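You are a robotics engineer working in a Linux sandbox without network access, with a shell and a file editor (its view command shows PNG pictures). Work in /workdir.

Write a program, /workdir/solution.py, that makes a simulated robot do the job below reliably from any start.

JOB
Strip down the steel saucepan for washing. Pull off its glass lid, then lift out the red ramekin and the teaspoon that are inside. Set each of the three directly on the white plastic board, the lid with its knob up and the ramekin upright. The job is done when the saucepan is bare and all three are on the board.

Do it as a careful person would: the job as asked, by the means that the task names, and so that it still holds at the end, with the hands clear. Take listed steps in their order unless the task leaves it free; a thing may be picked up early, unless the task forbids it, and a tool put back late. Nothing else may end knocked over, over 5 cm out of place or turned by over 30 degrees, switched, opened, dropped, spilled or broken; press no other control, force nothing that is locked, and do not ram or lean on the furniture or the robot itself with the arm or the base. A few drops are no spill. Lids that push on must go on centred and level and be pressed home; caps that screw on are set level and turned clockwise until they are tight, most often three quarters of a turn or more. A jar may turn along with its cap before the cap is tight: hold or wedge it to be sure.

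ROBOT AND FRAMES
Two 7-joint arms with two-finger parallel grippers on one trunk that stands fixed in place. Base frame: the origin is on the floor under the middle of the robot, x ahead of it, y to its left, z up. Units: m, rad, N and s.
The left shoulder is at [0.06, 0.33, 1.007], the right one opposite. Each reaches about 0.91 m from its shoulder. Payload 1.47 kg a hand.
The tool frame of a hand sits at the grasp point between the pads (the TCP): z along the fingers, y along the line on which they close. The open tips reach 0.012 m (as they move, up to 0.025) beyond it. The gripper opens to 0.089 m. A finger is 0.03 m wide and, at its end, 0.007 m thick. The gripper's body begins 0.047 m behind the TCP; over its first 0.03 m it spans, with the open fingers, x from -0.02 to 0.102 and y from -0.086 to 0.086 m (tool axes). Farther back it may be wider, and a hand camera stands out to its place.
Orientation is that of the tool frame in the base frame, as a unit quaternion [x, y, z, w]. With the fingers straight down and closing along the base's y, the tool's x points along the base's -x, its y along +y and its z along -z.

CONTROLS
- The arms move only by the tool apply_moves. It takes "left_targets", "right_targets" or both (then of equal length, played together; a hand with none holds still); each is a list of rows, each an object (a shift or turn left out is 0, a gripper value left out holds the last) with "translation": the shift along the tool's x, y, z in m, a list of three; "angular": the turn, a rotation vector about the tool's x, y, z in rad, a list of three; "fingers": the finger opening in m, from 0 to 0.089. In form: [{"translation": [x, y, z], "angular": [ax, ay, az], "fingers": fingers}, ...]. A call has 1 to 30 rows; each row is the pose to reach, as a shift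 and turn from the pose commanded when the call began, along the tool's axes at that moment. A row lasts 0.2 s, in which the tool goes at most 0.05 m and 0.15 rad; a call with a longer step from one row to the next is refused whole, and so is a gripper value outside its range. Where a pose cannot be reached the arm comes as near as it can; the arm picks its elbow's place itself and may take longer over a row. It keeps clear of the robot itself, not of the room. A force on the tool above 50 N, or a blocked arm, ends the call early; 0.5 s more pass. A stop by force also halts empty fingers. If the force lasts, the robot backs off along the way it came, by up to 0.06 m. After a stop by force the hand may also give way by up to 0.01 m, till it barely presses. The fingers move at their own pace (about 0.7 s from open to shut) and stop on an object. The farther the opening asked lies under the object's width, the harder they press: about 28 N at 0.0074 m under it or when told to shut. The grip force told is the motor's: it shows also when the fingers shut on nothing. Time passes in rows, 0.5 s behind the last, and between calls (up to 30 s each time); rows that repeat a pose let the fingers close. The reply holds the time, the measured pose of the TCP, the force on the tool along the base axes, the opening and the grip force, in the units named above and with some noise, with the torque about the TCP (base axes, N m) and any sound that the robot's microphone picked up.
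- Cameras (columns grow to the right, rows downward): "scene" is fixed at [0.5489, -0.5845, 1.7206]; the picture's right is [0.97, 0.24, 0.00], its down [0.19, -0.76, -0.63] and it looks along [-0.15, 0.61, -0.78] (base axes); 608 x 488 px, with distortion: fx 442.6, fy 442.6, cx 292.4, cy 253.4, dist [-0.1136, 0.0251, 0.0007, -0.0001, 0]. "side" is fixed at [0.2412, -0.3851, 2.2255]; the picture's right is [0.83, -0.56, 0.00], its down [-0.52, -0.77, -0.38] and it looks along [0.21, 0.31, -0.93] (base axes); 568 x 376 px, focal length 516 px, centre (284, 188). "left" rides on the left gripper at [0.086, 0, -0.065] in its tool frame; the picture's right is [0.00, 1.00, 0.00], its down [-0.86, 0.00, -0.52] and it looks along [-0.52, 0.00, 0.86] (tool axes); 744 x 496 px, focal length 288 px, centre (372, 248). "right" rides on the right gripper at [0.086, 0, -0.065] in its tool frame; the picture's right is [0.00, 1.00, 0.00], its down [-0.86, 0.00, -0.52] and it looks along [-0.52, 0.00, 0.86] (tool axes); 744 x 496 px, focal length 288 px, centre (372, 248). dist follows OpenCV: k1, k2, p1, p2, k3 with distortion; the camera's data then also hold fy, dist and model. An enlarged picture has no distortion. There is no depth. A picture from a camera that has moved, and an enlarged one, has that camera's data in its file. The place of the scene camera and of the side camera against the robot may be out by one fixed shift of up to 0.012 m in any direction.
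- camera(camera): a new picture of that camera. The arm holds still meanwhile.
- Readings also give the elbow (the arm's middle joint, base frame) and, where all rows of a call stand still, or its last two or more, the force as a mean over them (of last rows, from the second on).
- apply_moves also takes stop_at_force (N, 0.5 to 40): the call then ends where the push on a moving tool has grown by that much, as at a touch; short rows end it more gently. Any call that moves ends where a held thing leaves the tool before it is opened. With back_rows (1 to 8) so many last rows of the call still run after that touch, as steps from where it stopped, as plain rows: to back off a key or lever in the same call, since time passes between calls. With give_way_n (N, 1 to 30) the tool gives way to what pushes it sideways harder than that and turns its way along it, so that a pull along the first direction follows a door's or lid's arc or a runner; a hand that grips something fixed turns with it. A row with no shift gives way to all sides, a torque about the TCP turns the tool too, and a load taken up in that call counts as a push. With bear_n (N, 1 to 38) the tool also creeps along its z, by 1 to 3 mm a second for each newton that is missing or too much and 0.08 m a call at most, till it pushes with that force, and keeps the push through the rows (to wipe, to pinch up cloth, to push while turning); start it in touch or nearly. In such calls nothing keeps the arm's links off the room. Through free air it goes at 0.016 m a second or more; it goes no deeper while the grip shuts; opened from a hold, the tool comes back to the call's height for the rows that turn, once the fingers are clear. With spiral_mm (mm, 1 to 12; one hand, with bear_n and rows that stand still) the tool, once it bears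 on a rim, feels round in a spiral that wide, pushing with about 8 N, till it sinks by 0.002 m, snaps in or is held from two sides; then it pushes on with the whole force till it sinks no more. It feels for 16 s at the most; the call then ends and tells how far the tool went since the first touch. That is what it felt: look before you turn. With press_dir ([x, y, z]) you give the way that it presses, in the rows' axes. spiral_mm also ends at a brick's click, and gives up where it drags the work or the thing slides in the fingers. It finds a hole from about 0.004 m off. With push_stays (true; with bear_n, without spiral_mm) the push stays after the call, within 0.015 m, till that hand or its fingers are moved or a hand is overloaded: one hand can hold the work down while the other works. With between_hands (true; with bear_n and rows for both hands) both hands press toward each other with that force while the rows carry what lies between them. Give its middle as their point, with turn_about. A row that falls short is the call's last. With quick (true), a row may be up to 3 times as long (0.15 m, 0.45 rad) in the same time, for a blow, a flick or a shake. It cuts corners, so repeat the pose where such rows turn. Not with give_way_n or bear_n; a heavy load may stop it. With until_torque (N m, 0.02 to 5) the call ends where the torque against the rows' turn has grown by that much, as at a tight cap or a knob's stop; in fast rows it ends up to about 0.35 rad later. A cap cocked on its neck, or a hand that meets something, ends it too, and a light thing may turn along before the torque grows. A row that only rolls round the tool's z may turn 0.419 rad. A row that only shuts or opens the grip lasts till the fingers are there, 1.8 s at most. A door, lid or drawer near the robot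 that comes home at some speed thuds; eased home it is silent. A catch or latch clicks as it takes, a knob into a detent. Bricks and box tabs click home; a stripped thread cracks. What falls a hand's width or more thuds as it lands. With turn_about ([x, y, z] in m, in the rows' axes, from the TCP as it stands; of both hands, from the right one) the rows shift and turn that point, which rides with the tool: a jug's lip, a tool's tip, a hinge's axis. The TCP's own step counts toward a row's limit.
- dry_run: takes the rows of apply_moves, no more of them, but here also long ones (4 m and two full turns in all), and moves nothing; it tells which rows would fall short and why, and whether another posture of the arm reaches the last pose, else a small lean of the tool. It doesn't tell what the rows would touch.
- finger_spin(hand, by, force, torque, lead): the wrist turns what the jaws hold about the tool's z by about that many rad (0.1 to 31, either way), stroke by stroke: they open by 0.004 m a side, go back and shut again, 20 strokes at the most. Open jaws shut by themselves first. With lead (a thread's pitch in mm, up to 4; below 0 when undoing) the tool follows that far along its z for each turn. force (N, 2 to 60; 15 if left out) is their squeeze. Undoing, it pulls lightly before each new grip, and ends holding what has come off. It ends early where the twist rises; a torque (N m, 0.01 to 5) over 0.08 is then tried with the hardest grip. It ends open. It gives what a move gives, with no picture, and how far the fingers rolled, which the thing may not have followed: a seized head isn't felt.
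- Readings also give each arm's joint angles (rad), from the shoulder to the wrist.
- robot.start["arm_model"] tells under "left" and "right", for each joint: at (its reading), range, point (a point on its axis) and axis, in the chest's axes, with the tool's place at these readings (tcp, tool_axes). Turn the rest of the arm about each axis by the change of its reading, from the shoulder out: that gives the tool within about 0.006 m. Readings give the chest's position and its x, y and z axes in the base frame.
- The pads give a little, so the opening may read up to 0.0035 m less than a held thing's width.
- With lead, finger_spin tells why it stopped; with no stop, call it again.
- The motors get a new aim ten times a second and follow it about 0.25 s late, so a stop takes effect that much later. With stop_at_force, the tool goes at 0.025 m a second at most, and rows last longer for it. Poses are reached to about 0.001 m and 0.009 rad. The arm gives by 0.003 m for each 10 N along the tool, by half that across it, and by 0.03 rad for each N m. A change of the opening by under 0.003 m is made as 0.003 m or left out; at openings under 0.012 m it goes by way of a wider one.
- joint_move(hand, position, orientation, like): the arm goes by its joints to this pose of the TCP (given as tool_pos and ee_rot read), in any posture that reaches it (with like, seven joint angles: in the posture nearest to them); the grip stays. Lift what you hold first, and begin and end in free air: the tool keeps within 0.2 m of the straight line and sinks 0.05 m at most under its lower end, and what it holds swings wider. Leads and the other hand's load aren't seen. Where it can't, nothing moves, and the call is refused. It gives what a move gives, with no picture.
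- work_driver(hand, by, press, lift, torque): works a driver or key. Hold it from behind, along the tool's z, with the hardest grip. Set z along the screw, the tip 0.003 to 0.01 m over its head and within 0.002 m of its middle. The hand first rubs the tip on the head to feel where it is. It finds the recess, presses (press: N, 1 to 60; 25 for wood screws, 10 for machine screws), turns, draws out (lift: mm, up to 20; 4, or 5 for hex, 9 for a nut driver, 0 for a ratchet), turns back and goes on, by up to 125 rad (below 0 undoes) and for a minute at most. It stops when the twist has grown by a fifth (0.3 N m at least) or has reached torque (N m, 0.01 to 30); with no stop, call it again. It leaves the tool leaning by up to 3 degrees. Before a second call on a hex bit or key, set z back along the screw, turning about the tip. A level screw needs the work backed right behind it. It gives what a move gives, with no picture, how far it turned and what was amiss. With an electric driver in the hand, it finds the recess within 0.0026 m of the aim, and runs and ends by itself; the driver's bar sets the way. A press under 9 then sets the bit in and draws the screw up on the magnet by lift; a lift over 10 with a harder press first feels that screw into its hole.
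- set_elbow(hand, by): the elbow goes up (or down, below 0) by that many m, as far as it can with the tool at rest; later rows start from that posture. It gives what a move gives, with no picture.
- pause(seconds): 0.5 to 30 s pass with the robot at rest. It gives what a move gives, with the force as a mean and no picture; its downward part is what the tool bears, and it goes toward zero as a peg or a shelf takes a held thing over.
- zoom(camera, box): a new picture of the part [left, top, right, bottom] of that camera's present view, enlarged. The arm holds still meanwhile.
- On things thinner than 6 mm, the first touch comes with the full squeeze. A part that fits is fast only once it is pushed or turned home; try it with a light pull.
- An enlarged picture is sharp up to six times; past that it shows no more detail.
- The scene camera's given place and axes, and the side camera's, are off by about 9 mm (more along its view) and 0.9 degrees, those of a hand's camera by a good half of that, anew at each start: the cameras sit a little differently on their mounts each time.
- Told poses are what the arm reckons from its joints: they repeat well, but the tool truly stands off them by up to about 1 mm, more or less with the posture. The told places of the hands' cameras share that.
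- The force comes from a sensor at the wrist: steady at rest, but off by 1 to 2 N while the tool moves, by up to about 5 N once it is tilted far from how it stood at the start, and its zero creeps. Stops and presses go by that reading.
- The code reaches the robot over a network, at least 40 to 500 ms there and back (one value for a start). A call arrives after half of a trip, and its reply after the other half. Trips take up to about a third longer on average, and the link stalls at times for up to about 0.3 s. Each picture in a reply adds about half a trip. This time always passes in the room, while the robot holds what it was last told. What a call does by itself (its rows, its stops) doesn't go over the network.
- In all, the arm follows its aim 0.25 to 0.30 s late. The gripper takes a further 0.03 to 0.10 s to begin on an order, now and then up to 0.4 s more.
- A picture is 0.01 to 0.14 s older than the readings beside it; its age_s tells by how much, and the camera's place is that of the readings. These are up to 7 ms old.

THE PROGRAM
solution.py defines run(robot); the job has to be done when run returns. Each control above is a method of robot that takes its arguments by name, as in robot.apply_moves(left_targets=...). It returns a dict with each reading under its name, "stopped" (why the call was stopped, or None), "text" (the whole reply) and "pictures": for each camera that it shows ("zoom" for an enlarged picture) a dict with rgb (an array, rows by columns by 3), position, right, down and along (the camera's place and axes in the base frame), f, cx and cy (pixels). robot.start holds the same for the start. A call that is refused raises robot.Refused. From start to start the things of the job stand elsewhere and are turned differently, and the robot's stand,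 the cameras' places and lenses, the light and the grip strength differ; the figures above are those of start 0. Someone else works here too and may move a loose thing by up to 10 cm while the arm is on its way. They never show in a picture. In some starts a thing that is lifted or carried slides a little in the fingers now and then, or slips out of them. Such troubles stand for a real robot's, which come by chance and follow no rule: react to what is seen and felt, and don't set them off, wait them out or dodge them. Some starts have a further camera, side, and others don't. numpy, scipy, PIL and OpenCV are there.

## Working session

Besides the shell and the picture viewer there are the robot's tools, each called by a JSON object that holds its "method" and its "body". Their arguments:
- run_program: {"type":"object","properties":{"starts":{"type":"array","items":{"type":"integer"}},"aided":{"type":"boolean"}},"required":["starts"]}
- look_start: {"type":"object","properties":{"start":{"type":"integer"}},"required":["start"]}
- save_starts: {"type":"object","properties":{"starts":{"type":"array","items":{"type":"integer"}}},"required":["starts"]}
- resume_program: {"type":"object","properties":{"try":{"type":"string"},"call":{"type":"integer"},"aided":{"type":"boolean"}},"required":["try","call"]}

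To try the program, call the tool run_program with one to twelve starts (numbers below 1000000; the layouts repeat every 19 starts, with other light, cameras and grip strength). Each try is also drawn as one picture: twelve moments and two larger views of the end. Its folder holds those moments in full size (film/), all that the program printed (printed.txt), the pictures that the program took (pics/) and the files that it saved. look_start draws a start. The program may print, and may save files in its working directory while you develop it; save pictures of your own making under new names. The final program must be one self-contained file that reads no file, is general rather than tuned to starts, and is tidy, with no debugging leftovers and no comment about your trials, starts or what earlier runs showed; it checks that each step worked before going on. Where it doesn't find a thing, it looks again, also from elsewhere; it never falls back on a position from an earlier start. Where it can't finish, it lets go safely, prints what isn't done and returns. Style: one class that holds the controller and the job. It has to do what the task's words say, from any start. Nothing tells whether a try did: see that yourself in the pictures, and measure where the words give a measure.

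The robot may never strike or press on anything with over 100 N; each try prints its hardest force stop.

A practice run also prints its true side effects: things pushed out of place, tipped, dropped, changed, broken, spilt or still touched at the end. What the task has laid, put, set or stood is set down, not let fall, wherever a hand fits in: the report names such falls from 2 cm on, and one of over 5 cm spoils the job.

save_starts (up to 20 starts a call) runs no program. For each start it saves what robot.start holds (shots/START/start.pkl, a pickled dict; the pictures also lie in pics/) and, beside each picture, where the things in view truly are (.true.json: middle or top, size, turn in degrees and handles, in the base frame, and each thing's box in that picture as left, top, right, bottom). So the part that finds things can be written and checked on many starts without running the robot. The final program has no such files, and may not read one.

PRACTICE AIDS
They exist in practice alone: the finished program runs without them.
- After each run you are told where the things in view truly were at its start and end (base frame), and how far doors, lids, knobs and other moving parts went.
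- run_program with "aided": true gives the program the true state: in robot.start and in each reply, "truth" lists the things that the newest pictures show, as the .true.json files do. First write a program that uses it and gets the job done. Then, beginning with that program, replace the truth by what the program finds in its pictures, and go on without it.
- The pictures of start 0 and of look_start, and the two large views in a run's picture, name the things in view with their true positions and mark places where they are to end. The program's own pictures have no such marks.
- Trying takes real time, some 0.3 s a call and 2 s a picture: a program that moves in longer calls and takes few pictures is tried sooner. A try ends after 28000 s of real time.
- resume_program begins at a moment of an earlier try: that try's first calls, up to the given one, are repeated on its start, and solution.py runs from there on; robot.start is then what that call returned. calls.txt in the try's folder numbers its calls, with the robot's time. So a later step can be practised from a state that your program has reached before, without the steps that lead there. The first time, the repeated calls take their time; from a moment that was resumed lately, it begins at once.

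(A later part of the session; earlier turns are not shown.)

```bash
cd /workdir; mkdir -p dev; cat > dev/base.py <<'E'
import pickle
import numpy as np, cv2
from scipy.spatial.transform import Rotation as Rot

def pose_down(yaw=0.0, lean=0.0, roll=0.0):
    # yaw about base z; lean>0 raises the camera side; roll about tool x
    return Rot.from_euler('z', yaw).as_matrix() @ np.diag([-1., 1, -1]) @ Rot.from_euler('y', lean).as_matrix() @ Rot.from_euler('x', roll).as_matrix()

class B:
    def __init__(s, robot):
        s.r = robot; s.last = robot.start; s.truth = {}; s.n = 0
        s.note(robot.start)
    def note(s, o):
        s.last = o
        for t in o.get('truth', []) or []: s.truth[t['name']] = t
        return o
    def pose(s, h):
        return np.array(s.last[h+'_tool_pos']), Rot.from_quat(s.last[h+'_ee_rot']).as_matrix()
    def show(s, h, tag=''):
        o = s.last
        print(tag, o['time'], o[h+'_tool_pos'], 'F', o[h+'_force'], 'T', o[h+'_torque'], 'w', o[h+'_grip_width'], o[h+'_grip_force'], o['stopped'], list(o['pictures']))
    def go(s, h, p=None, R=None, g=None, step=0.04, ang=0.12, hold=0, **kw):
        while True:
            p0, R0 = s.pose(h)
            if p is None: p = p0
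            if R is None: R = R0
            d = R0.T @ (np.array(p) - p0); w = Rot.from_matrix(R0.T @ R).as_rotvec()
            n = max(1, int(np.ceil(max(np.linalg.norm(d)/step, np.linalg.norm(w)/ang))))
            rows = []
            for k in range(1, min(n, 30-hold)+1):
                row = {'translation': list(d*k/n), 'angular': list(w*k/n)}
                if g is not None: row['fingers'] = g
                rows.append(row)
            rows += [rows[-1]]*hold
            o = s.note(s.r.apply_moves(**{h+'_targets': rows}, **kw))
            if o['stopped'] or n <= 30-hold: return o
    def grip(s, h, g):
        return s.note(s.r.apply_moves(**{h+'_targets': [{'fingers': g}]*3}))
    def pic(s, cam, name, box=None):
        o = s.note(s.r.camera(camera=cam) if box is None else s.r.zoom(camera=cam, box=box))
        p = o['pictures'][cam if box is None else 'zoom']
        pickle.dump({'pic': p, 'truth': dict(s.truth), 'read': {k: v for k, v in o.items() if k not in ('pictures','truth')}}, open(name+'.pkl', 'wb'))
        cv2.imwrite(name+'.png', p['rgb'][:, :, ::-1])
        return p
    def look(s, h, target, dist, yaw=0.0, lean=0.546, g=None):
        R = pose_down(yaw, lean)
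        along = R @ np.array([-0.5192, 0, 0.8547])
        cam = np.array(target) - along*dist
        return s.go(h, cam - R @ np.array([0.086, 0, -0.065]), R, g=g)
E
cat > dev/e1.py <<'E'
def run(robot):
    b = B(robot)
    lid = np.array(b.truth['saucepan lid']['centre']); board = np.array(b.truth['plastic board']['centre'])
    print(pose_down(0, 0.546) @ np.array([-0.5192, 0, 0.8547]))
    b.go('right', [0.35, -0.5, 1.25], pose_down()); b.show('right'); print(b.last['text'])
    b.look('left', lid, 0.25); b.show('left', 'look')
    b.pic('left', 'a_top')
    b.pic('left', 'a_topz', [252, 128, 492, 368])
    b.go('left', [lid[0], lid[1], 1.12], pose_down()); b.show('left')
    b.pic('left', 'a_over')
    b.pic('scene', 'a_scene')
    b.go('left', [lid[0], lid[1], 1.05], pose_down(), g=0.06); b.show('left')
    b.pic('left', 'a_knob')
    b.pic('scene', 'a_scenez', [310, 60, 450, 230])
    b.grip('left', 0.0); b.show('left', 'grip'); print(b.last['text'])
    b.pic('scene', 'a_scenez2', [310, 60, 450, 230])
    for z in (1.052, 1.055, 1.06, 1.07, 1.1):
        b.go('left', [lid[0], lid[1], z], pose_down(), step=0.005, hold=3); b.show('left', 'lift')
    b.pic('scene', 'a_scenez3', [310, 60, 450, 230])
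    b.pic('left', 'a_held')
    tgt = board + [0, -0.02, 0]
    b.go('left', [tgt[0], tgt[1], 1.1], pose_down()); b.show('left')
    b.go('left', [tgt[0], tgt[1], 0.99], pose_down()); b.show('left')
    b.go('left', [tgt[0], tgt[1], 0.95], pose_down(), step=0.004, stop_at_force=4); b.show('left', 'down'); print(b.last['text'])
    b.grip('left', 0.07); b.show('left')
    b.go('left', [tgt[0], tgt[1], 1.15], pose_down(), g=0.089); b.show('left')
    b.look('left', [lid[0], lid[1], 0.91], 0.28); b.show('left', 'look')
    b.pic('left', 'b_top')
    b.pic('left', 'b_topz', [252, 128, 492, 368])
    b.pic('scene', 'b_scene')
    print(b.truth)
E
cat dev/base.py dev/e1.py > solution.py
```

```text
(no output)
```

{"method": "run_program", "body": {"starts": [0], "aided": true}}

```text
start 0: the program crashed; ended at 6 s after 4 calls; force stops 0; side effects: none; picture: runs/002_start0/film.png
truly, at the start (base frame, m): saucepan lid middle [0.563, 0.25, 1.015], turned -90.0 degrees; plastic board middle [0.487, -0.167, 0.906], turned -6.0 degrees; ramekin middle [0.588, 0.25, 0.928], turned -90.0 degrees; teaspoon middle [0.533, 0.248, 0.912], turned -89.0 degrees; saucepan middle [0.563, 0.167, 0.949], turned -90.0 degrees
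truly, at the end (base frame, m): saucepan lid middle [0.563, 0.25, 1.015], turned -90.0 degrees; plastic board middle [0.487, -0.167, 0.906], turned -6.0 degrees; ramekin middle [0.588, 0.25, 0.928], turned -90.0 degrees; teaspoon middle [0.533, 0.248, 0.912], turned -89.0 degrees; saucepan middle [0.563, 0.167, 0.949], turned -90.0 degrees; cutlery drawer middle [0.556, 0.377, 0.768], slid to 0.0 (shut 0.0, open 0.34)
truly, parts that move: wire clamp bow slides from 0 (shut) to 9 (open) mm: 1.5 at the start, 1.5 to 1.5 on the way, 1.5 at the end; cutlery drawer slides from 0 (shut) to 340 (open) mm: 0 at the start, 0 to 0 on the way, 0 at the end
[-1.09892827e-04  0.00000000e+00 -1.00004036e+00]
 3.0 [0.3506, -0.5007, 1.2493] F [-0.2, 0.5, 0.0] T [-0.06, -0.03, 0.01] w 0.0888 0.0 None []
time: 3.0
left_tool_pos: [0.3434, 0.1883, 1.2335]
left_ee_rot: [0.0, 1.0, 0.0, 0.0]
left_force: [0.1, 0.0, 0.2]
left_torque: [0.01, 0.02, 0.01]
left_grip_width: 0.0888
left_grip_force: 0.1
left_joint angles: [1.161, -0.442, -0.438, 1.621, -0.195, 1.918, -2.449]
left_elbow: [0.048, 0.414, 1.2922]
right_tool_pos: [0.3506, -0.5007, 1.2493]
right_ee_rot: [-0.002, 1.0, 0.002, 0.0]
right_force: [-0.2, 0.5, 0.0]
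right_torque: [-0.06, -0.03, 0.01]
right_grip_width: 0.0888
right_grip_force: 0.0
right_joint angles: [1.192, -0.761, -0.78, 1.431, -0.637, 2.196, -2.983]
right_elbow: [0.03, -0.5059, 1.2449]
right joints allow a turn about the tool's z of: [6.283, -0.524]
chest position: [0.0, 0.0002, 1.0071]
chest axes: [[1.0, 0.0001, 0.0], [-0.0001, 1.0, -0.0001], [0.0, 0.0001, 1.0]]
look 5.2 [0.5136, 0.229, 1.188] F [-0.1, -0.4, -0.2] T [0.07, 0.0, 0.01] w 0.0888 0.1 None []
Traceback (most recent call last):
  File "solution.py", line 58, in run
    b.go('left', [lid[0], lid[1], 1.12], pose_down()); b.show('left')
    ~~~~^^^^^^^^^^^^^^^^^^^^^^^^^^^^^^^^^^^^^^^^^^^^^
  File "solution.py", line 24, in go
    p0, R0 = s.pose(h)
             ~~~~~~^^^
  File "solution.py", line 18, in pose
    return np.array(s.last[h+'_tool_pos']), Rot.from_quat(s.last[h+'_ee_rot']).as_matrix()
                    ~~~~~~^^^^^^^^^^^^^^^
KeyError: 'left_tool_pos'
```

View /workdir/runs/002_start0/film.png

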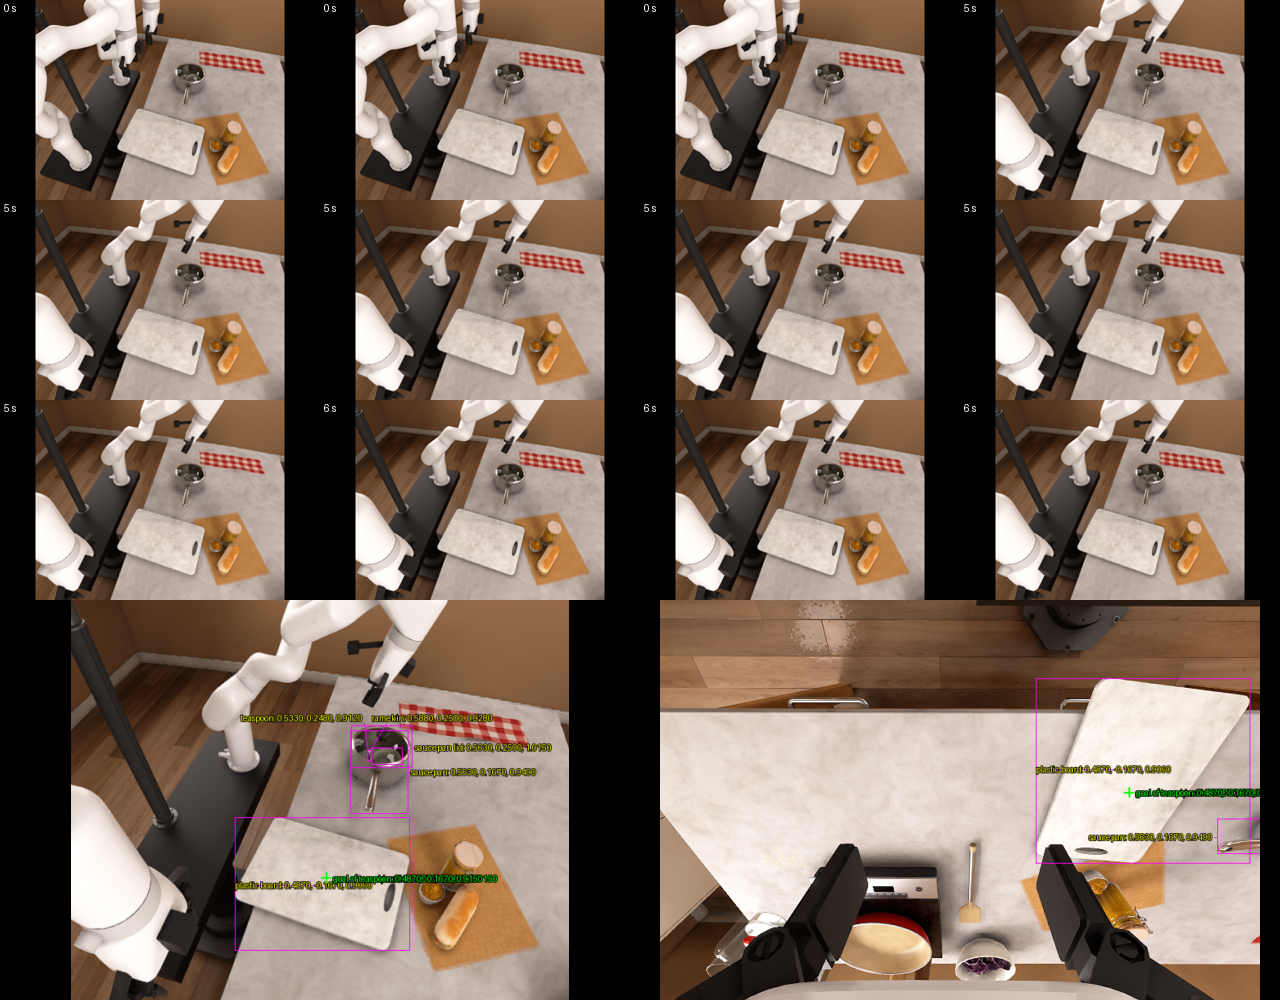

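```bash
cd /workdir; cat > dev/kin.py <<'E'
import pickle, numpy as np
from scipy.spatial.transform import Rotation as Rot
from scipy.optimize import least_squares
class Arm:
    def __init__(s, start, h):
        m = start['arm_model'][h]
        s.at = np.array(m['at']); s.rng = np.array(m['range']); s.pt = np.array(m['point']); s.ax = np.array(m['axis'])
        s.ax /= np.linalg.norm(s.ax, axis=1)[:, None]
        s.tcp = np.array(m['tcp']); s.axes = np.array(m['tool_axes']).T; s.o = np.array(start['chest position'])
    def fk(s, q):
        R = np.eye(3); t = np.zeros(3); pts=[]; axs=[]
        for i in range(7):
            pts.append(R@s.pt[i]+t+s.o); axs.append(R@s.ax[i])
            Ri = Rot.from_rotvec(s.ax[i]*(q[i]-s.at[i])).as_matrix()
            t = t + R@(s.pt[i]-Ri@s.pt[i]); R = R@Ri
        return R@s.tcp+t+s.o, R@s.axes, np.array(pts), np.array(axs)
    def ik(s, p, R, q0, it=100):
        q = np.array(q0, float)
        for k in range(it):
            pp, RR, pts, axs = s.fk(q)
            e = np.r_[p-pp, 0.3*Rot.from_matrix(R@RR.T).as_rotvec()]
            if np.linalg.norm(e) < 1e-4: break
            J = np.vstack([np.cross(axs, pp-pts).T, 0.3*axs.T])
            dq = J.T@np.linalg.solve(J@J.T+1e-3*np.eye(6), e)
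            q = np.clip(q+dq/max(1, np.abs(dq).max()/0.2), s.rng[:, 0], s.rng[:, 1])
        return q, np.linalg.norm(e)
E
cat > /tmp/k.py <<'E'
import sys; sys.path.insert(0,'dev')
from kin import *; from base import pose_down
s=pickle.load(open('shots/0/start.pkl','rb'))
A=Arm(s,'left')
print(A.fk(A.at)[:2])
for z in (0.93,1.1):
  for yaw in (0,90,-90,180):
    print('z',z,'yaw',yaw)
    for x in (0.35,0.45,0.55,0.65):
        out=[]
        for y in (0.3,0.2,0,-0.1,-0.2,-0.25,-0.3,-0.35,-0.4):
            best=None
            for q7 in (-2.4,0,2.4):
                q0=A.at.copy(); q0[6]=q7
                q,e=A.ik(np.array([x,y,z]),pose_down(np.radians(yaw)),q0)
                if best is None or e<best[1]-1e-3: best=(q,e)
            out.append('%5.2f'%best[0][6] if best[1]<2e-3 else '  -  ')
        print(x,' '.join(out))
E
python3 /tmp/k.py
```

```text
(array([0.3435, 0.1882, 1.2338]), array([[-1.e+00,  5.e-04,  4.e-04],
       [ 5.e-04,  1.e+00,  0.e+00],
       [-4.e-04,  0.e+00, -1.e+00]]))
z 0.93 yaw 0
0.35 -2.53 -2.40 -2.27 -2.22 -2.16 -2.12 -2.07   -     -  
0.45 -2.74 -2.66 -2.53 -2.44 -2.33 -2.24   -     -     -  
0.55 -2.51 -3.05 -2.74 -2.59   -     -     -     -     -  
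0.65 -2.67 -3.05 -2.82   -     -     -     -     -     -  
z 0.93 yaw 90
0.35 -1.20 -1.01 -0.71 -0.62 -0.56 -0.53 -0.49   -     -  
0.45 -1.34 -1.17 -0.92 -0.83 -0.74 -0.66   -     -     -  
0.55 -1.61 -1.41 -1.13 -1.00   -     -     -     -     -  
0.65 -1.79 -1.60 -1.24   -     -     -     -     -     -  
z 0.93 yaw -90
0.35  1.85  2.06 -3.05  2.53  2.59  2.62  2.65   -     -  
0.45  1.76  1.95  2.23  2.32  2.40  2.48   -     -     -  
0.55  1.56  1.75  2.02  2.14   -     -     -     -     -  
0.65  1.37  1.56  1.90   -     -     -     -     -     -  
z 0.93 yaw 180
0.35  0.19  0.42  0.85  0.98  1.03  1.05  1.08   -     -  
0.45  0.15  0.36  0.67  0.76  0.83  0.90   -     -     -  
0.55  0.00  0.19  0.46  0.57   -     -     -     -     -  
0.65 -0.18 -0.00  0.33   -     -     -     -     -     -  
z 1.1 yaw 0
0.35 -2.55 -2.41 -2.25 -2.20 -2.14   -     -     -     -  
0.45 -2.75 -2.64 -2.49 -2.42   -     -     -     -     -  
0.55 -2.63 -2.98 -2.71   -     -     -     -     -     -  
0.65 -2.79 -3.05   -     -     -     -     -     -     -  
z 1.1 yaw 90
0.35 -1.20 -1.01 -0.70 -0.61 -0.55   -     -     -     -  
0.45 -1.32 -1.15 -0.90 -0.82   -     -     -     -     -  
0.55 -1.55 -1.37 -1.11   -     -     -     -     -     -  
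0.65 -1.74 -1.55   -     -     -     -     -     -     -  
z 1.1 yaw -90
0.35 -3.05 -3.05 -3.05  2.54  2.59   -     -     -     -  
0.45  1.78  1.97  2.24  2.33   -     -     -     -     -  
0.55  1.60  1.78  2.04   -     -     -     -     -     -  
0.65  1.41  1.60   -     -     -     -     -     -     -  
z 1.1 yaw 180
0.35  0.19  0.43  0.85  0.97  1.03   -     -     -     -  
0.45  0.17  0.37  0.68  0.76   -     -     -     -     -  
0.55  0.04  0.21  0.47   -     -     -     -     -     -  
0.65 -0.15  0.03   -     -     -     -     -     -     -  
```

View /workdir/runs/002_start0/a_top.png

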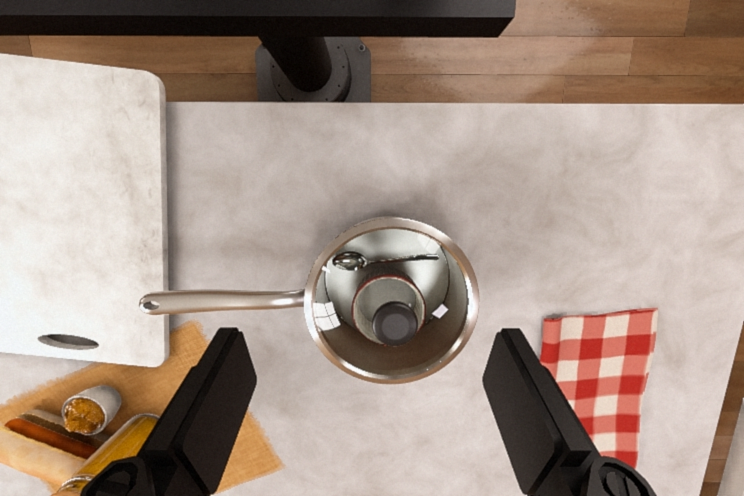

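```bash
cd /workdir; cat > dev/base.py <<'E'
import pickle
import numpy as np, cv2
from scipy.spatial.transform import Rotation as Rot
D = np.radians
def hand(az, lean=0.0, roll=0.0):
    return Rot.from_euler('z', az).as_matrix() @ np.diag([1., -1, -1]) @ Rot.from_euler('y', lean).as_matrix() @ Rot.from_euler('x', roll).as_matrix()

class B:
    def __init__(s, robot):
        s.r = robot; s.last = robot.start; s.truth = {}; s.n = 0
        s.note(robot.start)
        s.ang = {'left': np.array([-np.pi, 0, 0]), 'right': np.array([np.pi, 0, 0])}
    def note(s, o):
        if 'left_tool_pos' in o: s.last = o
        for t in o.get('truth', []) or []: s.truth[t['name']] = t
        return o
    def pose(s, h):
        return np.array(s.last[h+'_tool_pos']), Rot.from_quat(s.last[h+'_ee_rot']).as_matrix()
    def show(s, h, tag=''):
        o = s.last
        print(tag, o['time'], o[h+'_tool_pos'], 'F', o[h+'_force'], 'T', o[h+'_torque'], 'w', o[h+'_grip_width'], o[h+'_grip_force'], o['stopped'], 'q7', o[h+'_joint angles'][6])
        ex = [l for l in o['text'].split('\n') if not l.startswith(('left_', 'right_', 'time', 'chest'))]
        if ex: print('    ', ex)
    def go(s, h, p=None, a=None, g=None, step=0.04, ang=0.12, hold=0, **kw):
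        p0, R0 = s.pose(h); a0 = s.ang[h]
        p = p0 if p is None else np.array(p, float); a = a0 if a is None else D(np.array(a, float))
        n = max(1, int(np.ceil(max(np.linalg.norm(p-p0)/step, np.linalg.norm(a-a0)/ang))))
        path = [(p0+(p-p0)*k/n, hand(*(a0+(a-a0)*k/n))) for k in range(1, n+1)]
        path += [path[-1]]*hold
        s.ang[h] = a
        for i in range(0, len(path), 30):
            p0, R0 = s.pose(h); rows = []
            for pp, R in path[i:i+30]:
                row = {'translation': list(R0.T@(pp-p0)), 'angular': list(Rot.from_matrix(R0.T@R).as_rotvec())}
                if g is not None: row['fingers'] = g
                rows.append(row)
            o = s.note(s.r.apply_moves(**{h+'_targets': rows}, **kw))
            if o['stopped']: break
        return o
    def grip(s, h, g):
        return s.note(s.r.apply_moves(**{h+'_targets': [{'fingers': g}]*3}))
    def pic(s, cam, name, box=None):
        o = s.note(s.r.camera(camera=cam) if box is None else s.r.zoom(camera=cam, box=box))
        p = o['pictures'][cam if box is None else 'zoom']
        pickle.dump({'pic': p, 'truth': dict(s.truth), 'read': {k: v for k, v in s.last.items() if k not in ('pictures','truth')}}, open(name+'.pkl', 'wb'))
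        cv2.imwrite(name+'.png', p['rgb'][:, :, ::-1])
        return p
    def look(s, h, target, dist, a, g=None):
        R = hand(*D(np.array(a, float)))
        along = R @ np.array([-0.5192, 0, 0.8547])
        cam = np.array(target) - along*dist
        return s.go(h, cam - R @ np.array([0.086, 0, -0.065]), a, g=g)
E
cat > dev/e1.py <<'E'
def run(robot):
    b = B(robot); L = 'left'
    lid = np.array(b.truth['saucepan lid']['centre']); board = np.array(b.truth['plastic board']['centre'])
    b.go('right', [0.3, -0.55, 1.2], [90, 20, 0]); b.show('right')
    b.look(L, lid, 0.25, [0, 31, 0]); b.show(L, 'look')
    b.pic(L, 'a_top')
    b.pic(L, 'a_topz', [252, 128, 492, 368])
    b.go(L, [lid[0], lid[1], 1.10], [0, 30, 0]); b.show(L)
    b.pic(L, 'a_over')
    b.pic('scene', 'a_scenez0', [310, 90, 450, 230])
    b.go(L, [lid[0]-0.005, lid[1], 1.047], g=0.07); b.show(L)
    b.pic(L, 'a_knob')
    b.grip(L, 0.0); b.show(L, 'grip')
    b.pic('scene', 'a_scenez2', [310, 90, 450, 230])
    for z in (1.049, 1.052, 1.056, 1.062, 1.07, 1.1):
        b.go(L, [lid[0]-0.005, lid[1], z], step=0.005, hold=3); b.show(L, 'lift')
    b.pic('scene', 'a_scenez3', [310, 90, 450, 230])
    b.pic(L, 'a_held')
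    tgt = board + [0.05, -0.02, 0]
    b.go(L, [tgt[0], tgt[1], 1.1], [-45, 30, 0]); b.show(L)
    b.go(L, [tgt[0], tgt[1], 0.99]); b.show(L)
    b.go(L, [tgt[0], tgt[1], 0.95], step=0.004, stop_at_force=4); b.show(L, 'down')
    b.grip(L, 0.07); b.show(L)
    b.go(L, [tgt[0]-0.04, tgt[1]+0.04, 1.12], g=0.089); b.show(L)
    b.pic(L, 'a_placed')
    b.look(L, [lid[0], lid[1], 0.91], 0.28, [0, 31, 0]); b.show(L, 'look')
    b.pic(L, 'b_top')
    b.pic(L, 'b_topz', [252, 128, 492, 368])
    b.pic('scene', 'b_scene')
    print(b.truth)
E
cat dev/base.py dev/e1.py > solution.py
```

```text
(no output)
```

{"method": "run_program", "body": {"starts": [0], "aided": true}}

```text
start 0: the program ran to its end; ended at 39 s after 29 calls; force stops 0; side effects: none; picture: runs/003_start0/film.png
truly, at the start (base frame, m): saucepan lid middle [0.563, 0.25, 1.015], turned -90.0 degrees; plastic board middle [0.487, -0.167, 0.906], turned -6.0 degrees; ramekin middle [0.588, 0.25, 0.928], turned -90.0 degrees; teaspoon middle [0.533, 0.248, 0.912], turned -89.0 degrees; saucepan middle [0.563, 0.167, 0.949], turned -90.0 degrees
truly, at the end (base frame, m): saucepan lid middle [0.541, -0.191, 0.941], turned -135.0 degrees; plastic board middle [0.487, -0.167, 0.906], turned -6.0 degrees; ramekin middle [0.588, 0.25, 0.928], turned -90.0 degrees; teaspoon middle [0.533, 0.248, 0.912], turned -89.0 degrees; saucepan middle [0.563, 0.167, 0.949], turned -90.0 degrees; cutlery drawer middle [0.556, 0.377, 0.768], slid to 0.0 (shut 0.0, open 0.34)
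truly, parts that move: cutlery drawer slides from 0 (shut) to 340 (open) mm: 0 at the start, 0 to 0 on the way, 0 at the end; wire clamp bow slides from 0 (shut) to 9 (open) mm: 1.5 at the start, 1.5 to 1.5 on the way, 1.5 at the end; wire clamp loop turns from 0 (shut) to 235 (open) degrees: -0.5 at the start, -0.5 to -0.5 on the way, -0.5 at the end; wire clamp lever turns from 0 (shut) to 155 (open) degrees: -0 at the start, -0 to -0 on the way, -0 at the end; wooden jar lid turns from 0 (shut) to 125 (open) degrees: -0 at the start, -0 to -0 on the way, -0 at the end; utensil drawer slides from 0 (shut) to 340 (open) mm: 0 at the start, 0 to 0 on the way, 0 at the end
5.0]}, 'wire clamp lever': {'name': 'wire clamp lever', 'centre': [0.791, -0.063, 0.982], 'handles': [[0.79, -0.061, 0.967]], 'moves': 'turns', 'axis': [0.97, 0.25, 0.0], 'pivot': [0.79, -0.06, 1.001], 'now': -0.0, 'shut_open': [0.0, 155.0]}, 'wooden jar lid': {'name': 'wooden jar lid', 'centre': [0.8, -0.1, 1.021], 'handles': [[0.797, -0.088, 1.022]], 'moves': 'turns', 'axis': [0.97, 0.25, 0.0], 'pivot': [0.81, -0.139, 1.001], 'now': -0.0, 'shut_open': [0.0, 125.0]}, 'clip-top mustard jar': {'name': 'clip-top mustard jar', 'centre': [0.8, -0.099, 0.957], 'size': [0.084, 0.065, 0.112], 'yaw': -76.0, 'tilt': 0, 'foot_top_z': [0.901, 1.013]}, 'red checked tea towel': {'name': 'red checked tea towel', 'centre': [0.84, 0.556, 0.901], 'corners': [[1.076, 0.483, 0.901], [1.064, 0.642, 0.901], [0.602, 0.624, 0.901], [0.617, 0.466, 0.902]], 'top_z': 0.911, 'own_corners': [[0.602, 0.624, 0.901], [0.605, 0.619, 0.903], [1.061, 0.64, 0.903], [1.064, 0.642, 0.901]], 'lies_open': 0.54}, 'heap of mustard': {'name': 'heap of mustard', 'centre': [0.744, -0.151, 0.927], 'corners': [[0.768, -0.158, 0.927], [0.756, -0.128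, 0.932], [0.722, -0.14, 0.931], [0.734, -0.174, 0.931]], 'top_z': 0.957}, 'little mustard dish': {'name': 'little mustard dish', 'centre': [0.745, -0.151, 0.918], 'size': [0.06, 0.06, 0.035], 'yaw': -14.0, 'tilt': 0, 'foot_top_z': [0.901, 0.936]}, 'frankfurter sausage': {'name': 'frankfurter sausage', 'centre': [0.8, -0.203, 0.927], 'corners': [[0.84, -0.136, 0.926], [0.828, -0.13, 0.926], [0.76, -0.27, 0.926], [0.772, -0.276, 0.927]], 'top_z': 0.937}, 'hot dog bun': {'name': 'hot dog bun', 'centre': [0.806, -0.21, 0.931], 'corners': [[0.853, -0.154, 0.91], [0.817, -0.135, 0.945], [0.753, -0.264, 0.945], [0.792, -0.283, 0.917]], 'top_z': 0.964}, 'utensil drawer': {'name': 'utensil drawer', 'centre': [0.556, -0.2, 0.768], 'handles': [[0.336, -0.2, 0.793]], 'moves': 'slides', 'axis': [-1.0, 0.0, 0.0], 'now': 0.0, 'shut_open': [0.0, 0.34]}, 'burlap cloth': {'name': 'burlap cloth', 'centre': [0.814, -0.121, 0.901], 'corners': [[1.012, -0.228, 0.901], [0.865, 0.1, 0.901], [0.617, -0.014, 0.901], [0.767, -0.341, 0.901]], 'top_z': 0.902, 'own_corners': [[0.617, -0.014, 0.901], [0.767, -0.341, 0.901], [1.012, -0.228, 0.901], [0.865, 0.1, 0.901]], 'lies_open': 1.0}, 'silicone turner': {'name': 'silicone turner', 'centre': [0.797, -0.465, 0.908], 'size': [0.325, 0.068, 0.016], 'yaw': 180.0, 'tilt': 0, 'foot_top_z': [0.9, 0.916], 'handles': [[0.725, -0.465, 0.908]]}}
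```

```bash
cd /workdir; cat > dev/sheet.py <<'E'
import sys, cv2, numpy as np
out, cols, w = sys.argv[1], int(sys.argv[2]), int(sys.argv[3])
ims=[]
for f in sys.argv[4:]:
    im=cv2.imread(f); s=w/im.shape[1]
    im=cv2.resize(im,None,fx=s,fy=s,interpolation=cv2.INTER_AREA if s<1 else cv2.INTER_CUBIC)
    cv2.putText(im,'/'.join(f.split('/')[-2:])[:-4],(4,14),0,0.45,(0,255,0),1); ims.append(im)
rows=[]
for k in range(0,len(ims),cols):
    r=ims[k:k+cols]; h=max(i.shape[0] for i in r)
    row=np.zeros((h,w*cols,3),np.uint8)
    for j,i in enumerate(r): row[:i.shape[0],j*w:j*w+i.shape[1]]=i[:,:w]
    rows.append(row)
cv2.imwrite(out,np.vstack(rows))
E
cd runs/003_start0; cut -c1-220 printed.txt; python3 ../../dev/sheet.py /tmp/s.png 3 600 a_top.png a_over.png a_knob.png a_held.png a_placed.png b_top.png a_topz.png b_topz.png a_scenez3.png
```

```text
 3.5 [0.3004, -0.5509, 1.1999] F [0.4, 0.0, -0.2] T [0.0, 0.05, 0.01] w 0.0888 0.0 None q7 -2.138
     ["right joints allow a turn about the tool's z of: [5.411, -2.269]"]
look 9.5 [0.524, 0.2504, 1.1656] F [-0.4, -0.2, 1.3] T [0.01, 0.03, -0.02] w 0.0888 0.1 None q7 0.311
     ["left joints allow a turn about the tool's z of: [3.84, -3.665]"]
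 10.9 [0.5634, 0.2499, 1.0996] F [-0.2, 0.0, 1.0] T [-0.01, 0.04, -0.03] w 0.0888 0.0 None q7 0.319
     ["left joints allow a turn about the tool's z of: [3.84, -2.967]"]
 12.3 [0.557, 0.2496, 1.0473] F [-0.3, -0.3, 1.0] T [0.02, 0.03, -0.02] w 0.0699 0.2 None q7 0.33
     ["left joints allow a turn about the tool's z of: [4.014, -3.665]"]
grip 14.0 [0.5573, 0.2501, 1.0474] F [-0.3, -0.3, 1.2] T [0.04, 0.04, 0.0] w 0.0408 27.7 None q7 0.326
     ["left joints allow a turn about the tool's z of: [4.014, -3.665]"]
lift 15.6 [0.5581, 0.2503, 1.0478] F [-0.4, -0.1, -1.1] T [-0.02, 0.15, -0.03] w 0.0408 27.3 None q7 0.342
     ["left joints allow a turn about the tool's z of: [4.014, -3.665]"]
lift 17.0 [0.5585, 0.2492, 1.0516] F [-0.3, 0.1, -2.2] T [-0.03, 0.02, -0.04] w 0.0408 27.0 None q7 0.326
     ["left joints allow a turn about the tool's z of: [4.014, -3.665]"]
lift 18.5 [0.5574, 0.2504, 1.0575] F [-0.5, -0.1, -1.9] T [0.01, 0.01, -0.02] w 0.0408 27.9 None q7 0.33
     ["left joints allow a turn about the tool's z of: [4.014, -3.665]"]
lift 19.9 [0.558, 0.2502, 1.0621] F [-0.2, -0.1, -2.0] T [0.0, 0.05, -0.02] w 0.0408 27.7 None q7 0.332
     ["left joints allow a turn about the tool's z of: [4.014, -3.665]"]
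lift 21.6 [0.5584, 0.2502, 1.0695] F [-0.1, -0.2, -2.1] T [0.01, 0.06, -0.02] w 0.0408 27.4 None q7 0.326
     ["left joints allow a turn about the tool's z of: [4.014, -3.665]"]
lift 24.2 [0.5575, 0.2498, 1.1004] F [-0.4, -0.4, -1.9] T [0.03, 0.04, 0.0] w 0.0408 27.1 None q7 0.304
     ["left joints allow a turn about the tool's z of: [4.014, -2.967]"]
 27.3 [0.5384, -0.188, 1.1016] F [0.3, 0.1, -1.5] T [0.04, 0.11, -0.02] w 0.0408 27.3 None q7 0.11
     ["left joints allow a turn about the tool's z of: [3.316, -3.142]"]
 29.4 [0.5365, -0.1868, 0.9908] F [0.2, 0.0, -2.1] T [0.05, 0.1, -0.02] w 0.0408 27.9 None q7 0.122
     ["left joints allow a turn about the tool's z of: [3.491, -3.491]"]
down 31.5 [0.537, -0.1869, 0.9731] F [0.6, 0.0, 0.5] T [0.01, 0.22, -0.05] w 0.0408 27.9 stopped in row 8 (left hand): the force on the tool changed by as much as was asked; the commanded pose now lies on the row's line,
     ["left joints allow a turn about the tool's z of: [3.665, -3.491]", "stopped in row 8 (left hand): the force on the tool changed by as much as was asked; the commanded pose now lies on the row's line, as far along a
 33.9 [0.5372, -0.1869, 0.971] F [0.6, -0.1, 0.9] T [0.04, 0.15, -0.04] w 0.0699 0.0 None q7 0.15
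     ["left joints allow a turn about the tool's z of: [3.665, -3.491]"]
 35.5 [0.496, -0.1465, 1.1209] F [0.5, -0.1, 1.2] T [0.06, 0.14, -0.04] w 0.0888 0.1 None q7 0.101
     ["left joints allow a turn about the tool's z of: [3.142, -2.967]"]
look 38.3 [0.5245, 0.2491, 1.0881] F [-0.2, -0.5, 0.9] T [0.04, 0.04, 0.0] w 0.0888 0.0 None q7 0.33
     ["left joints allow a turn about the tool's z of: [4.014, -3.665]"]
{'saucepan lid': {'name': 'saucepan lid', 'centre': [0.541, -0.191, 0.941], 'size': [0.18, 0.18, 0.058], 'yaw': -135.0, 'tilt': 0, 'foot_top_z': [0.911, 0.971], 'handles': [[0.541, -0.191, 0.964]]}, 'plastic board': {'na
```

View /tmp/s.png

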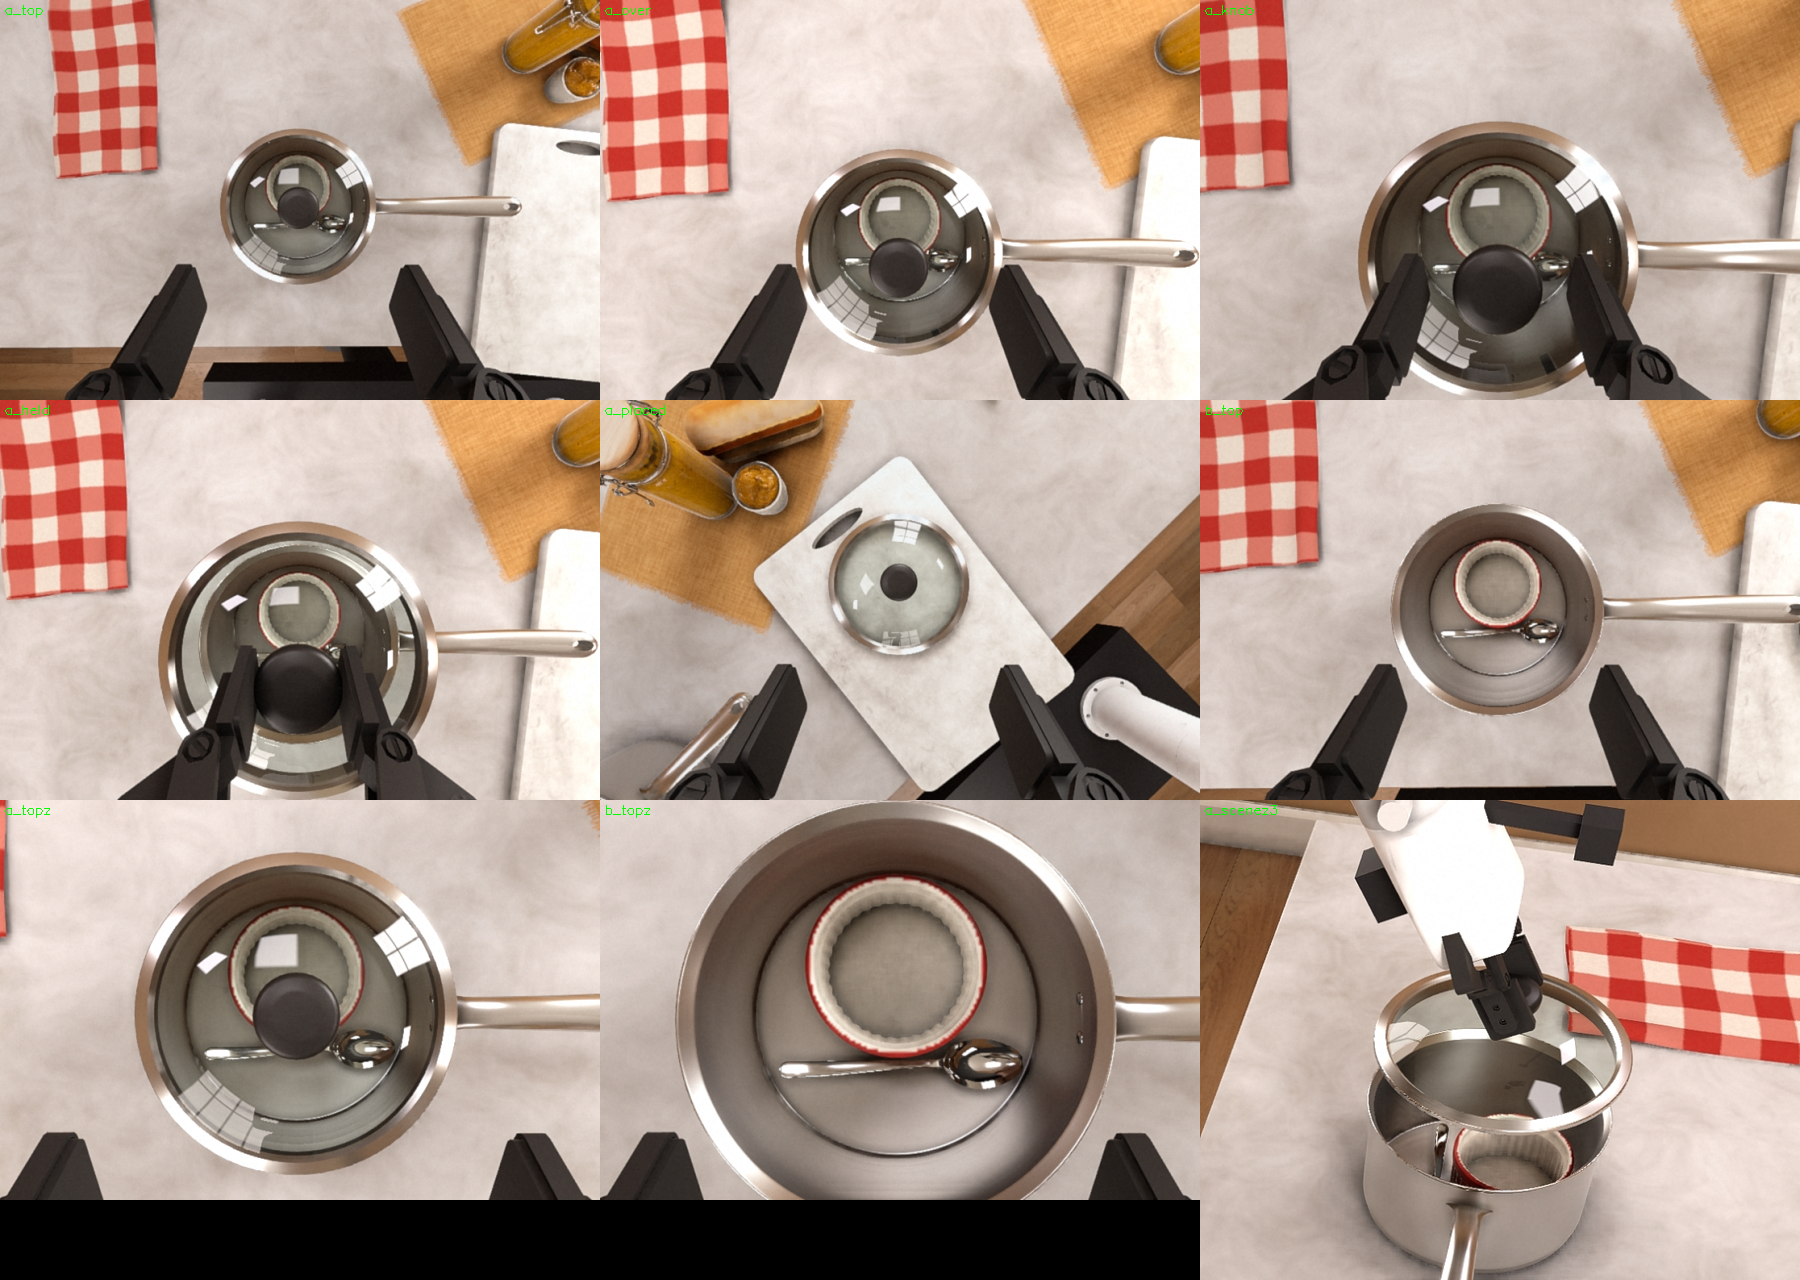

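```bash
cd /workdir; cat > dev/e2.py <<'E'
def tip(p, a, ext=0.024):
    return np.array(p) - hand(*D(np.array(a, float)))[:, 2]*ext
def run(robot):
    b = B(robot); L = 'left'
    b.note(robot.pause(seconds=0.5))
    b.ang = {'left': D(np.array([0, 31., 0])), 'right': D(np.array([90, 20., 0]))}
    ram = np.array([0.588, 0.25, 0.951]); a = [-90, 28, 0]
    w = ram + [-0.042, 0, 0]
    b.go(L, tip(w+[0, 0, 0.08], a), a, g=0.03); b.show(L)
    b.pic(L, 'r_over')
    b.go(L, tip(w+[0, 0, -0.02], a), step=0.005, stop_at_force=5); b.show(L)
    b.pic(L, 'r_in')
    b.pic('scene', 'r_inz', [310, 90, 450, 230])
    b.grip(L, 0); b.show(L, 'grip')
    b.pic(L, 'r_grip')
    b.go(L, tip(w+[0, 0, 0.06], a), step=0.015, hold=2); b.show(L, 'lift')
    b.pic(L, 'r_held')
    b.pic('scene', 'r_heldz', [310, 70, 450, 210])
    a = [-60, 28, 0]; t = np.array([0.36, -0.12, 0.9115+0.026])
    b.go(L, tip([t[0], t[1], 1.03], a), a); b.show(L)
    b.go(L, tip(t+[0, 0, 0.015], a)); b.show(L)
    b.go(L, tip(t+[0, 0, -0.01], a), step=0.003, stop_at_force=3); b.show(L, 'down')
    b.grip(L, 0.03); b.show(L)
    b.go(L, tip(t+[0, 0, 0.1], a)); b.show(L)
    b.pic(L, 'r_placed')
    a = [90, 22, 10]
    s = np.array([0.533, 0.27, 0.905+0.0056])
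    b.go(L, tip(s+[0, 0, 0.13], a), a, g=0.025); b.show(L)
    b.pic(L, 's_over')
    b.go(L, tip(s+[0, 0, 0.03], a), step=0.005, stop_at_force=5); b.show(L)
    b.pic(L, 's_in')
    b.pic('scene', 's_inz', [310, 90, 450, 230])
    b.pic('side', 's_ins', [200, 50, 320, 170])
    b.go(L, tip(s+[0, 0, -0.01], a), step=0.002, stop_at_force=3); b.show(L, 'touch')
    b.pic(L, 's_touch')
    b.go(L, b.pose(L)[0]+[0, 0, 0.003]); b.show(L)
    b.grip(L, 0); b.show(L, 'grip')
    b.pic(L, 's_grip')
    b.go(L, tip(s+[0, 0, 0.12], a), step=0.015, hold=2); b.show(L, 'lift')
    b.pic(L, 's_held')
    b.pic('scene', 's_heldz', [310, 70, 450, 210])
    a = [-60, 22, 10]; t = np.array([0.36, -0.2, 0.9115+0.0056])
    b.go(L, tip([t[0], t[1], 1.03], a), a); b.show(L)
    b.go(L, tip(t+[0, 0, 0.015], a)); b.show(L)
    b.go(L, tip(t+[0, 0, -0.01], a), step=0.002, stop_at_force=3); b.show(L, 'down')
    b.pic(L, 's_down')
    b.grip(L, 0.025); b.show(L)
    b.go(L, tip(t+[0, 0, 0.1], a)); b.show(L)
    b.pic(L, 's_placed')
    b.pic('scene', 'end', [190, 250, 420, 440])
E
sed -i "s/if ex: print('    ', ex)/ex = [l for l in ex if 'joints allow' not in l and not l.startswith('stopped')]\n        if ex: print('    ', ex)/" dev/base.py
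cat dev/base.py dev/e2.py > solution.py; tail -3 runs/003_start0/calls.txt
```

```text
27 38.4 s camera
28 38.5 s zoom
29 38.6 s camera
```

{"method": "resume_program", "body": {"try": "003_start0", "call": 26, "aided": true}}

```text
start 0: the program ran to its end; ended at 92 s after 39 calls; force stops 0; side effects: saucepan was pushed out of place; picture: runs/004_start0/film.png
truly, at the start (base frame, m): saucepan lid middle [0.563, 0.25, 1.015], turned -90.0 degrees; plastic board middle [0.487, -0.167, 0.906], turned -6.0 degrees; ramekin middle [0.588, 0.25, 0.928], turned -90.0 degrees; teaspoon middle [0.533, 0.248, 0.912], turned -89.0 degrees; saucepan middle [0.563, 0.167, 0.949], turned -90.0 degrees
truly, at the end (base frame, m): saucepan lid middle [0.518, -0.189, 0.941], turned -122.0 degrees; plastic board middle [0.487, -0.17, 0.906], turned -6.0 degrees; ramekin middle [0.392, -0.097, 0.934], turned -55.0 degrees; teaspoon middle [0.426, 0.039, 0.912], turned -80.0 degrees; saucepan middle [0.469, -0.036, 0.949], turned -83.0 degrees; heap of mustard middle [0.652, -0.168, 0.938]; little mustard dish middle [0.651, -0.169, 0.929], turned -110.0 degrees; utensil drawer middle [0.556, -0.2, 0.768], slid to 0.0 (shut 0.0, open 0.34)
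truly, parts that move: cutlery drawer slides from 0 (shut) to 340 (open) mm: 0 at the start, 0 to 0 on the way, 0 at the end; wire clamp bow slides from 0 (shut) to 9 (open) mm: 1.5 at the start, 1.5 to 1.5 on the way, 1.5 at the end; wire clamp lever turns from 0 (shut) to 155 (open) degrees: -0 at the start, -0 to -0 on the way, -0 at the end; wooden jar lid turns from 0 (shut) to 125 (open) degrees: -0 at the start, -0 to -0 on the way, -0 at the end; utensil drawer slides from 0 (shut) to 340 (open) mm: 0 at the start, 0 to 0 on the way, 0 at the end
0.03, 0.17, -0.03] w 0.0297 0.1 stopped in row 21 (left hand): the force on the tool changed by as much as was asked; the commanded pose now lies on the row's line, as far along as the tool got q7 -1.97
grip 49.6 [0.5467, 0.2611, 0.959] F [0.7, 0.7, 0.8] T [0.04, -0.03, 0.04] w 0.0093 28.1 None q7 -1.972
lift 51.8 [0.5453, 0.2612, 1.0319] F [0.7, 0.2, -1.8] T [-0.02, 0.19, -0.04] w 0.0093 27.9 None q7 -1.84
 54.9 [0.3554, -0.1103, 1.05] F [0.9, 0.3, -1.5] T [-0.06, 0.22, -0.06] w 0.0093 27.7 None q7 -0.115
 56.0 [0.3542, -0.1105, 0.9744] F [0.5, 0.0, -1.1] T [0.01, 0.19, -0.03] w 0.0093 28.4 None q7 -0.122
down 57.5 [0.3541, -0.1106, 0.9667] F [0.3, -0.1, -1.1] T [0.02, 0.15, -0.01] w 0.0093 27.8 stopped in row 5 (left hand): the force on the tool changed by as much as was asked; the commanded pose now lies on the row's line, as far along as the tool got q7 -0.122
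 59.2 [0.3542, -0.1104, 0.9672] F [0.6, -0.2, 0.7] T [0.04, 0.13, -0.03] w 0.0303 0.1 None q7 -0.127
 60.4 [0.3547, -0.1098, 1.059] F [1.0, -0.3, 0.5] T [0.05, 0.16, -0.05] w 0.0303 0.1 None q7 -0.106
 65.6 [0.5389, 0.2601, 1.0604] F [-0.7, -0.1, -0.1] T [0.03, -0.11, -0.04] w 0.0252 0.1 None q7 1.897
 70.4 [0.5373, 0.2615, 0.9617] F [-0.8, -0.2, -0.1] T [0.03, -0.13, -0.04] w 0.0252 0.1 None q7 1.983
touch 75.0 [0.5376, 0.2613, 0.9314] F [-1.4, -0.2, 0.4] T [0.02, -0.19, -0.06] w 0.0252 0.1 stopped in row 18 (left hand): the force on the tool changed by as much as was asked; the commanded pose now lies on the row's line, as far along as the tool got q7 1.997
 76.1 [0.537, 0.2612, 0.9343] F [-1.1, -0.3, 0.0] T [0.04, -0.16, -0.05] w 0.0252 0.0 None q7 1.993
grip 77.5 [0.5373, 0.2611, 0.9345] F [-1.0, -0.2, -0.1] T [0.03, -0.15, -0.06] w 0.0 20.2 None q7 1.993
lift 80.3 [0.5366, 0.2614, 1.0522] F [-0.9, -0.4, -0.1] T [0.06, -0.14, -0.05] w 0.0 20.4 None q7 1.909
 85.6 [0.3506, -0.1942, 1.0509] F [-0.2, -0.1, 0.5] T [0.0, 0.03, 0.0] w 0.0 21.2 None q7 0.304
 86.8 [0.3513, -0.1948, 0.954] F [0.1, 0.0, 0.7] T [-0.01, 0.07, -0.02] w 0.0 20.9 None q7 0.426
down 89.4 [0.3521, -0.1944, 0.9394] F [0.1, 0.2, 1.6] T [0.05, 0.07, 0.0] w 0.0 21.2 stopped in row 10 (left hand): the force on the tool changed by as much as was asked; the commanded pose now lies on the row's line, as far along as the tool got q7 0.45
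 90.9 [0.3525, -0.1951, 0.9413] F [1.1, -0.3, 3.5] T [0.02, 0.09, -0.02] w 0.0249 0.0 None q7 0.449
 92.2 [0.3521, -0.1929, 1.0374] F [0.2, 0.0, 0.7] T [0.02, 0.09, -0.01] w 0.0249 0.1 None q7 0.307
```

```bash
cd /workdir/runs/004_start0; cut -c1-150 printed.txt | head -5; python3 ../../dev/sheet.py /tmp/s.png 3 520 r_over.png r_in.png r_inz.png r_held.png r_heldz.png r_placed.png s_over.png s_inz.png end.png
```

```text
 42.8 [0.5464, 0.2621, 1.0526] F [0.8, -0.4, 0.9] T [0.1, 0.12, -0.03] w 0.0297 0.0 None q7 -1.806
 47.9 [0.5468, 0.2611, 0.9588] F [1.2, -0.2, 0.8] T [0.03, 0.17, -0.03] w 0.0297 0.1 stopped in row 21 (left hand): the force on the tool changed by a
grip 49.6 [0.5467, 0.2611, 0.959] F [0.7, 0.7, 0.8] T [0.04, -0.03, 0.04] w 0.0093 28.1 None q7 -1.972
lift 51.8 [0.5453, 0.2612, 1.0319] F [0.7, 0.2, -1.8] T [-0.02, 0.19, -0.04] w 0.0093 27.9 None q7 -1.84
 54.9 [0.3554, -0.1103, 1.05] F [0.9, 0.3, -1.5] T [-0.06, 0.22, -0.06] w 0.0093 27.7 None q7 -0.115
```

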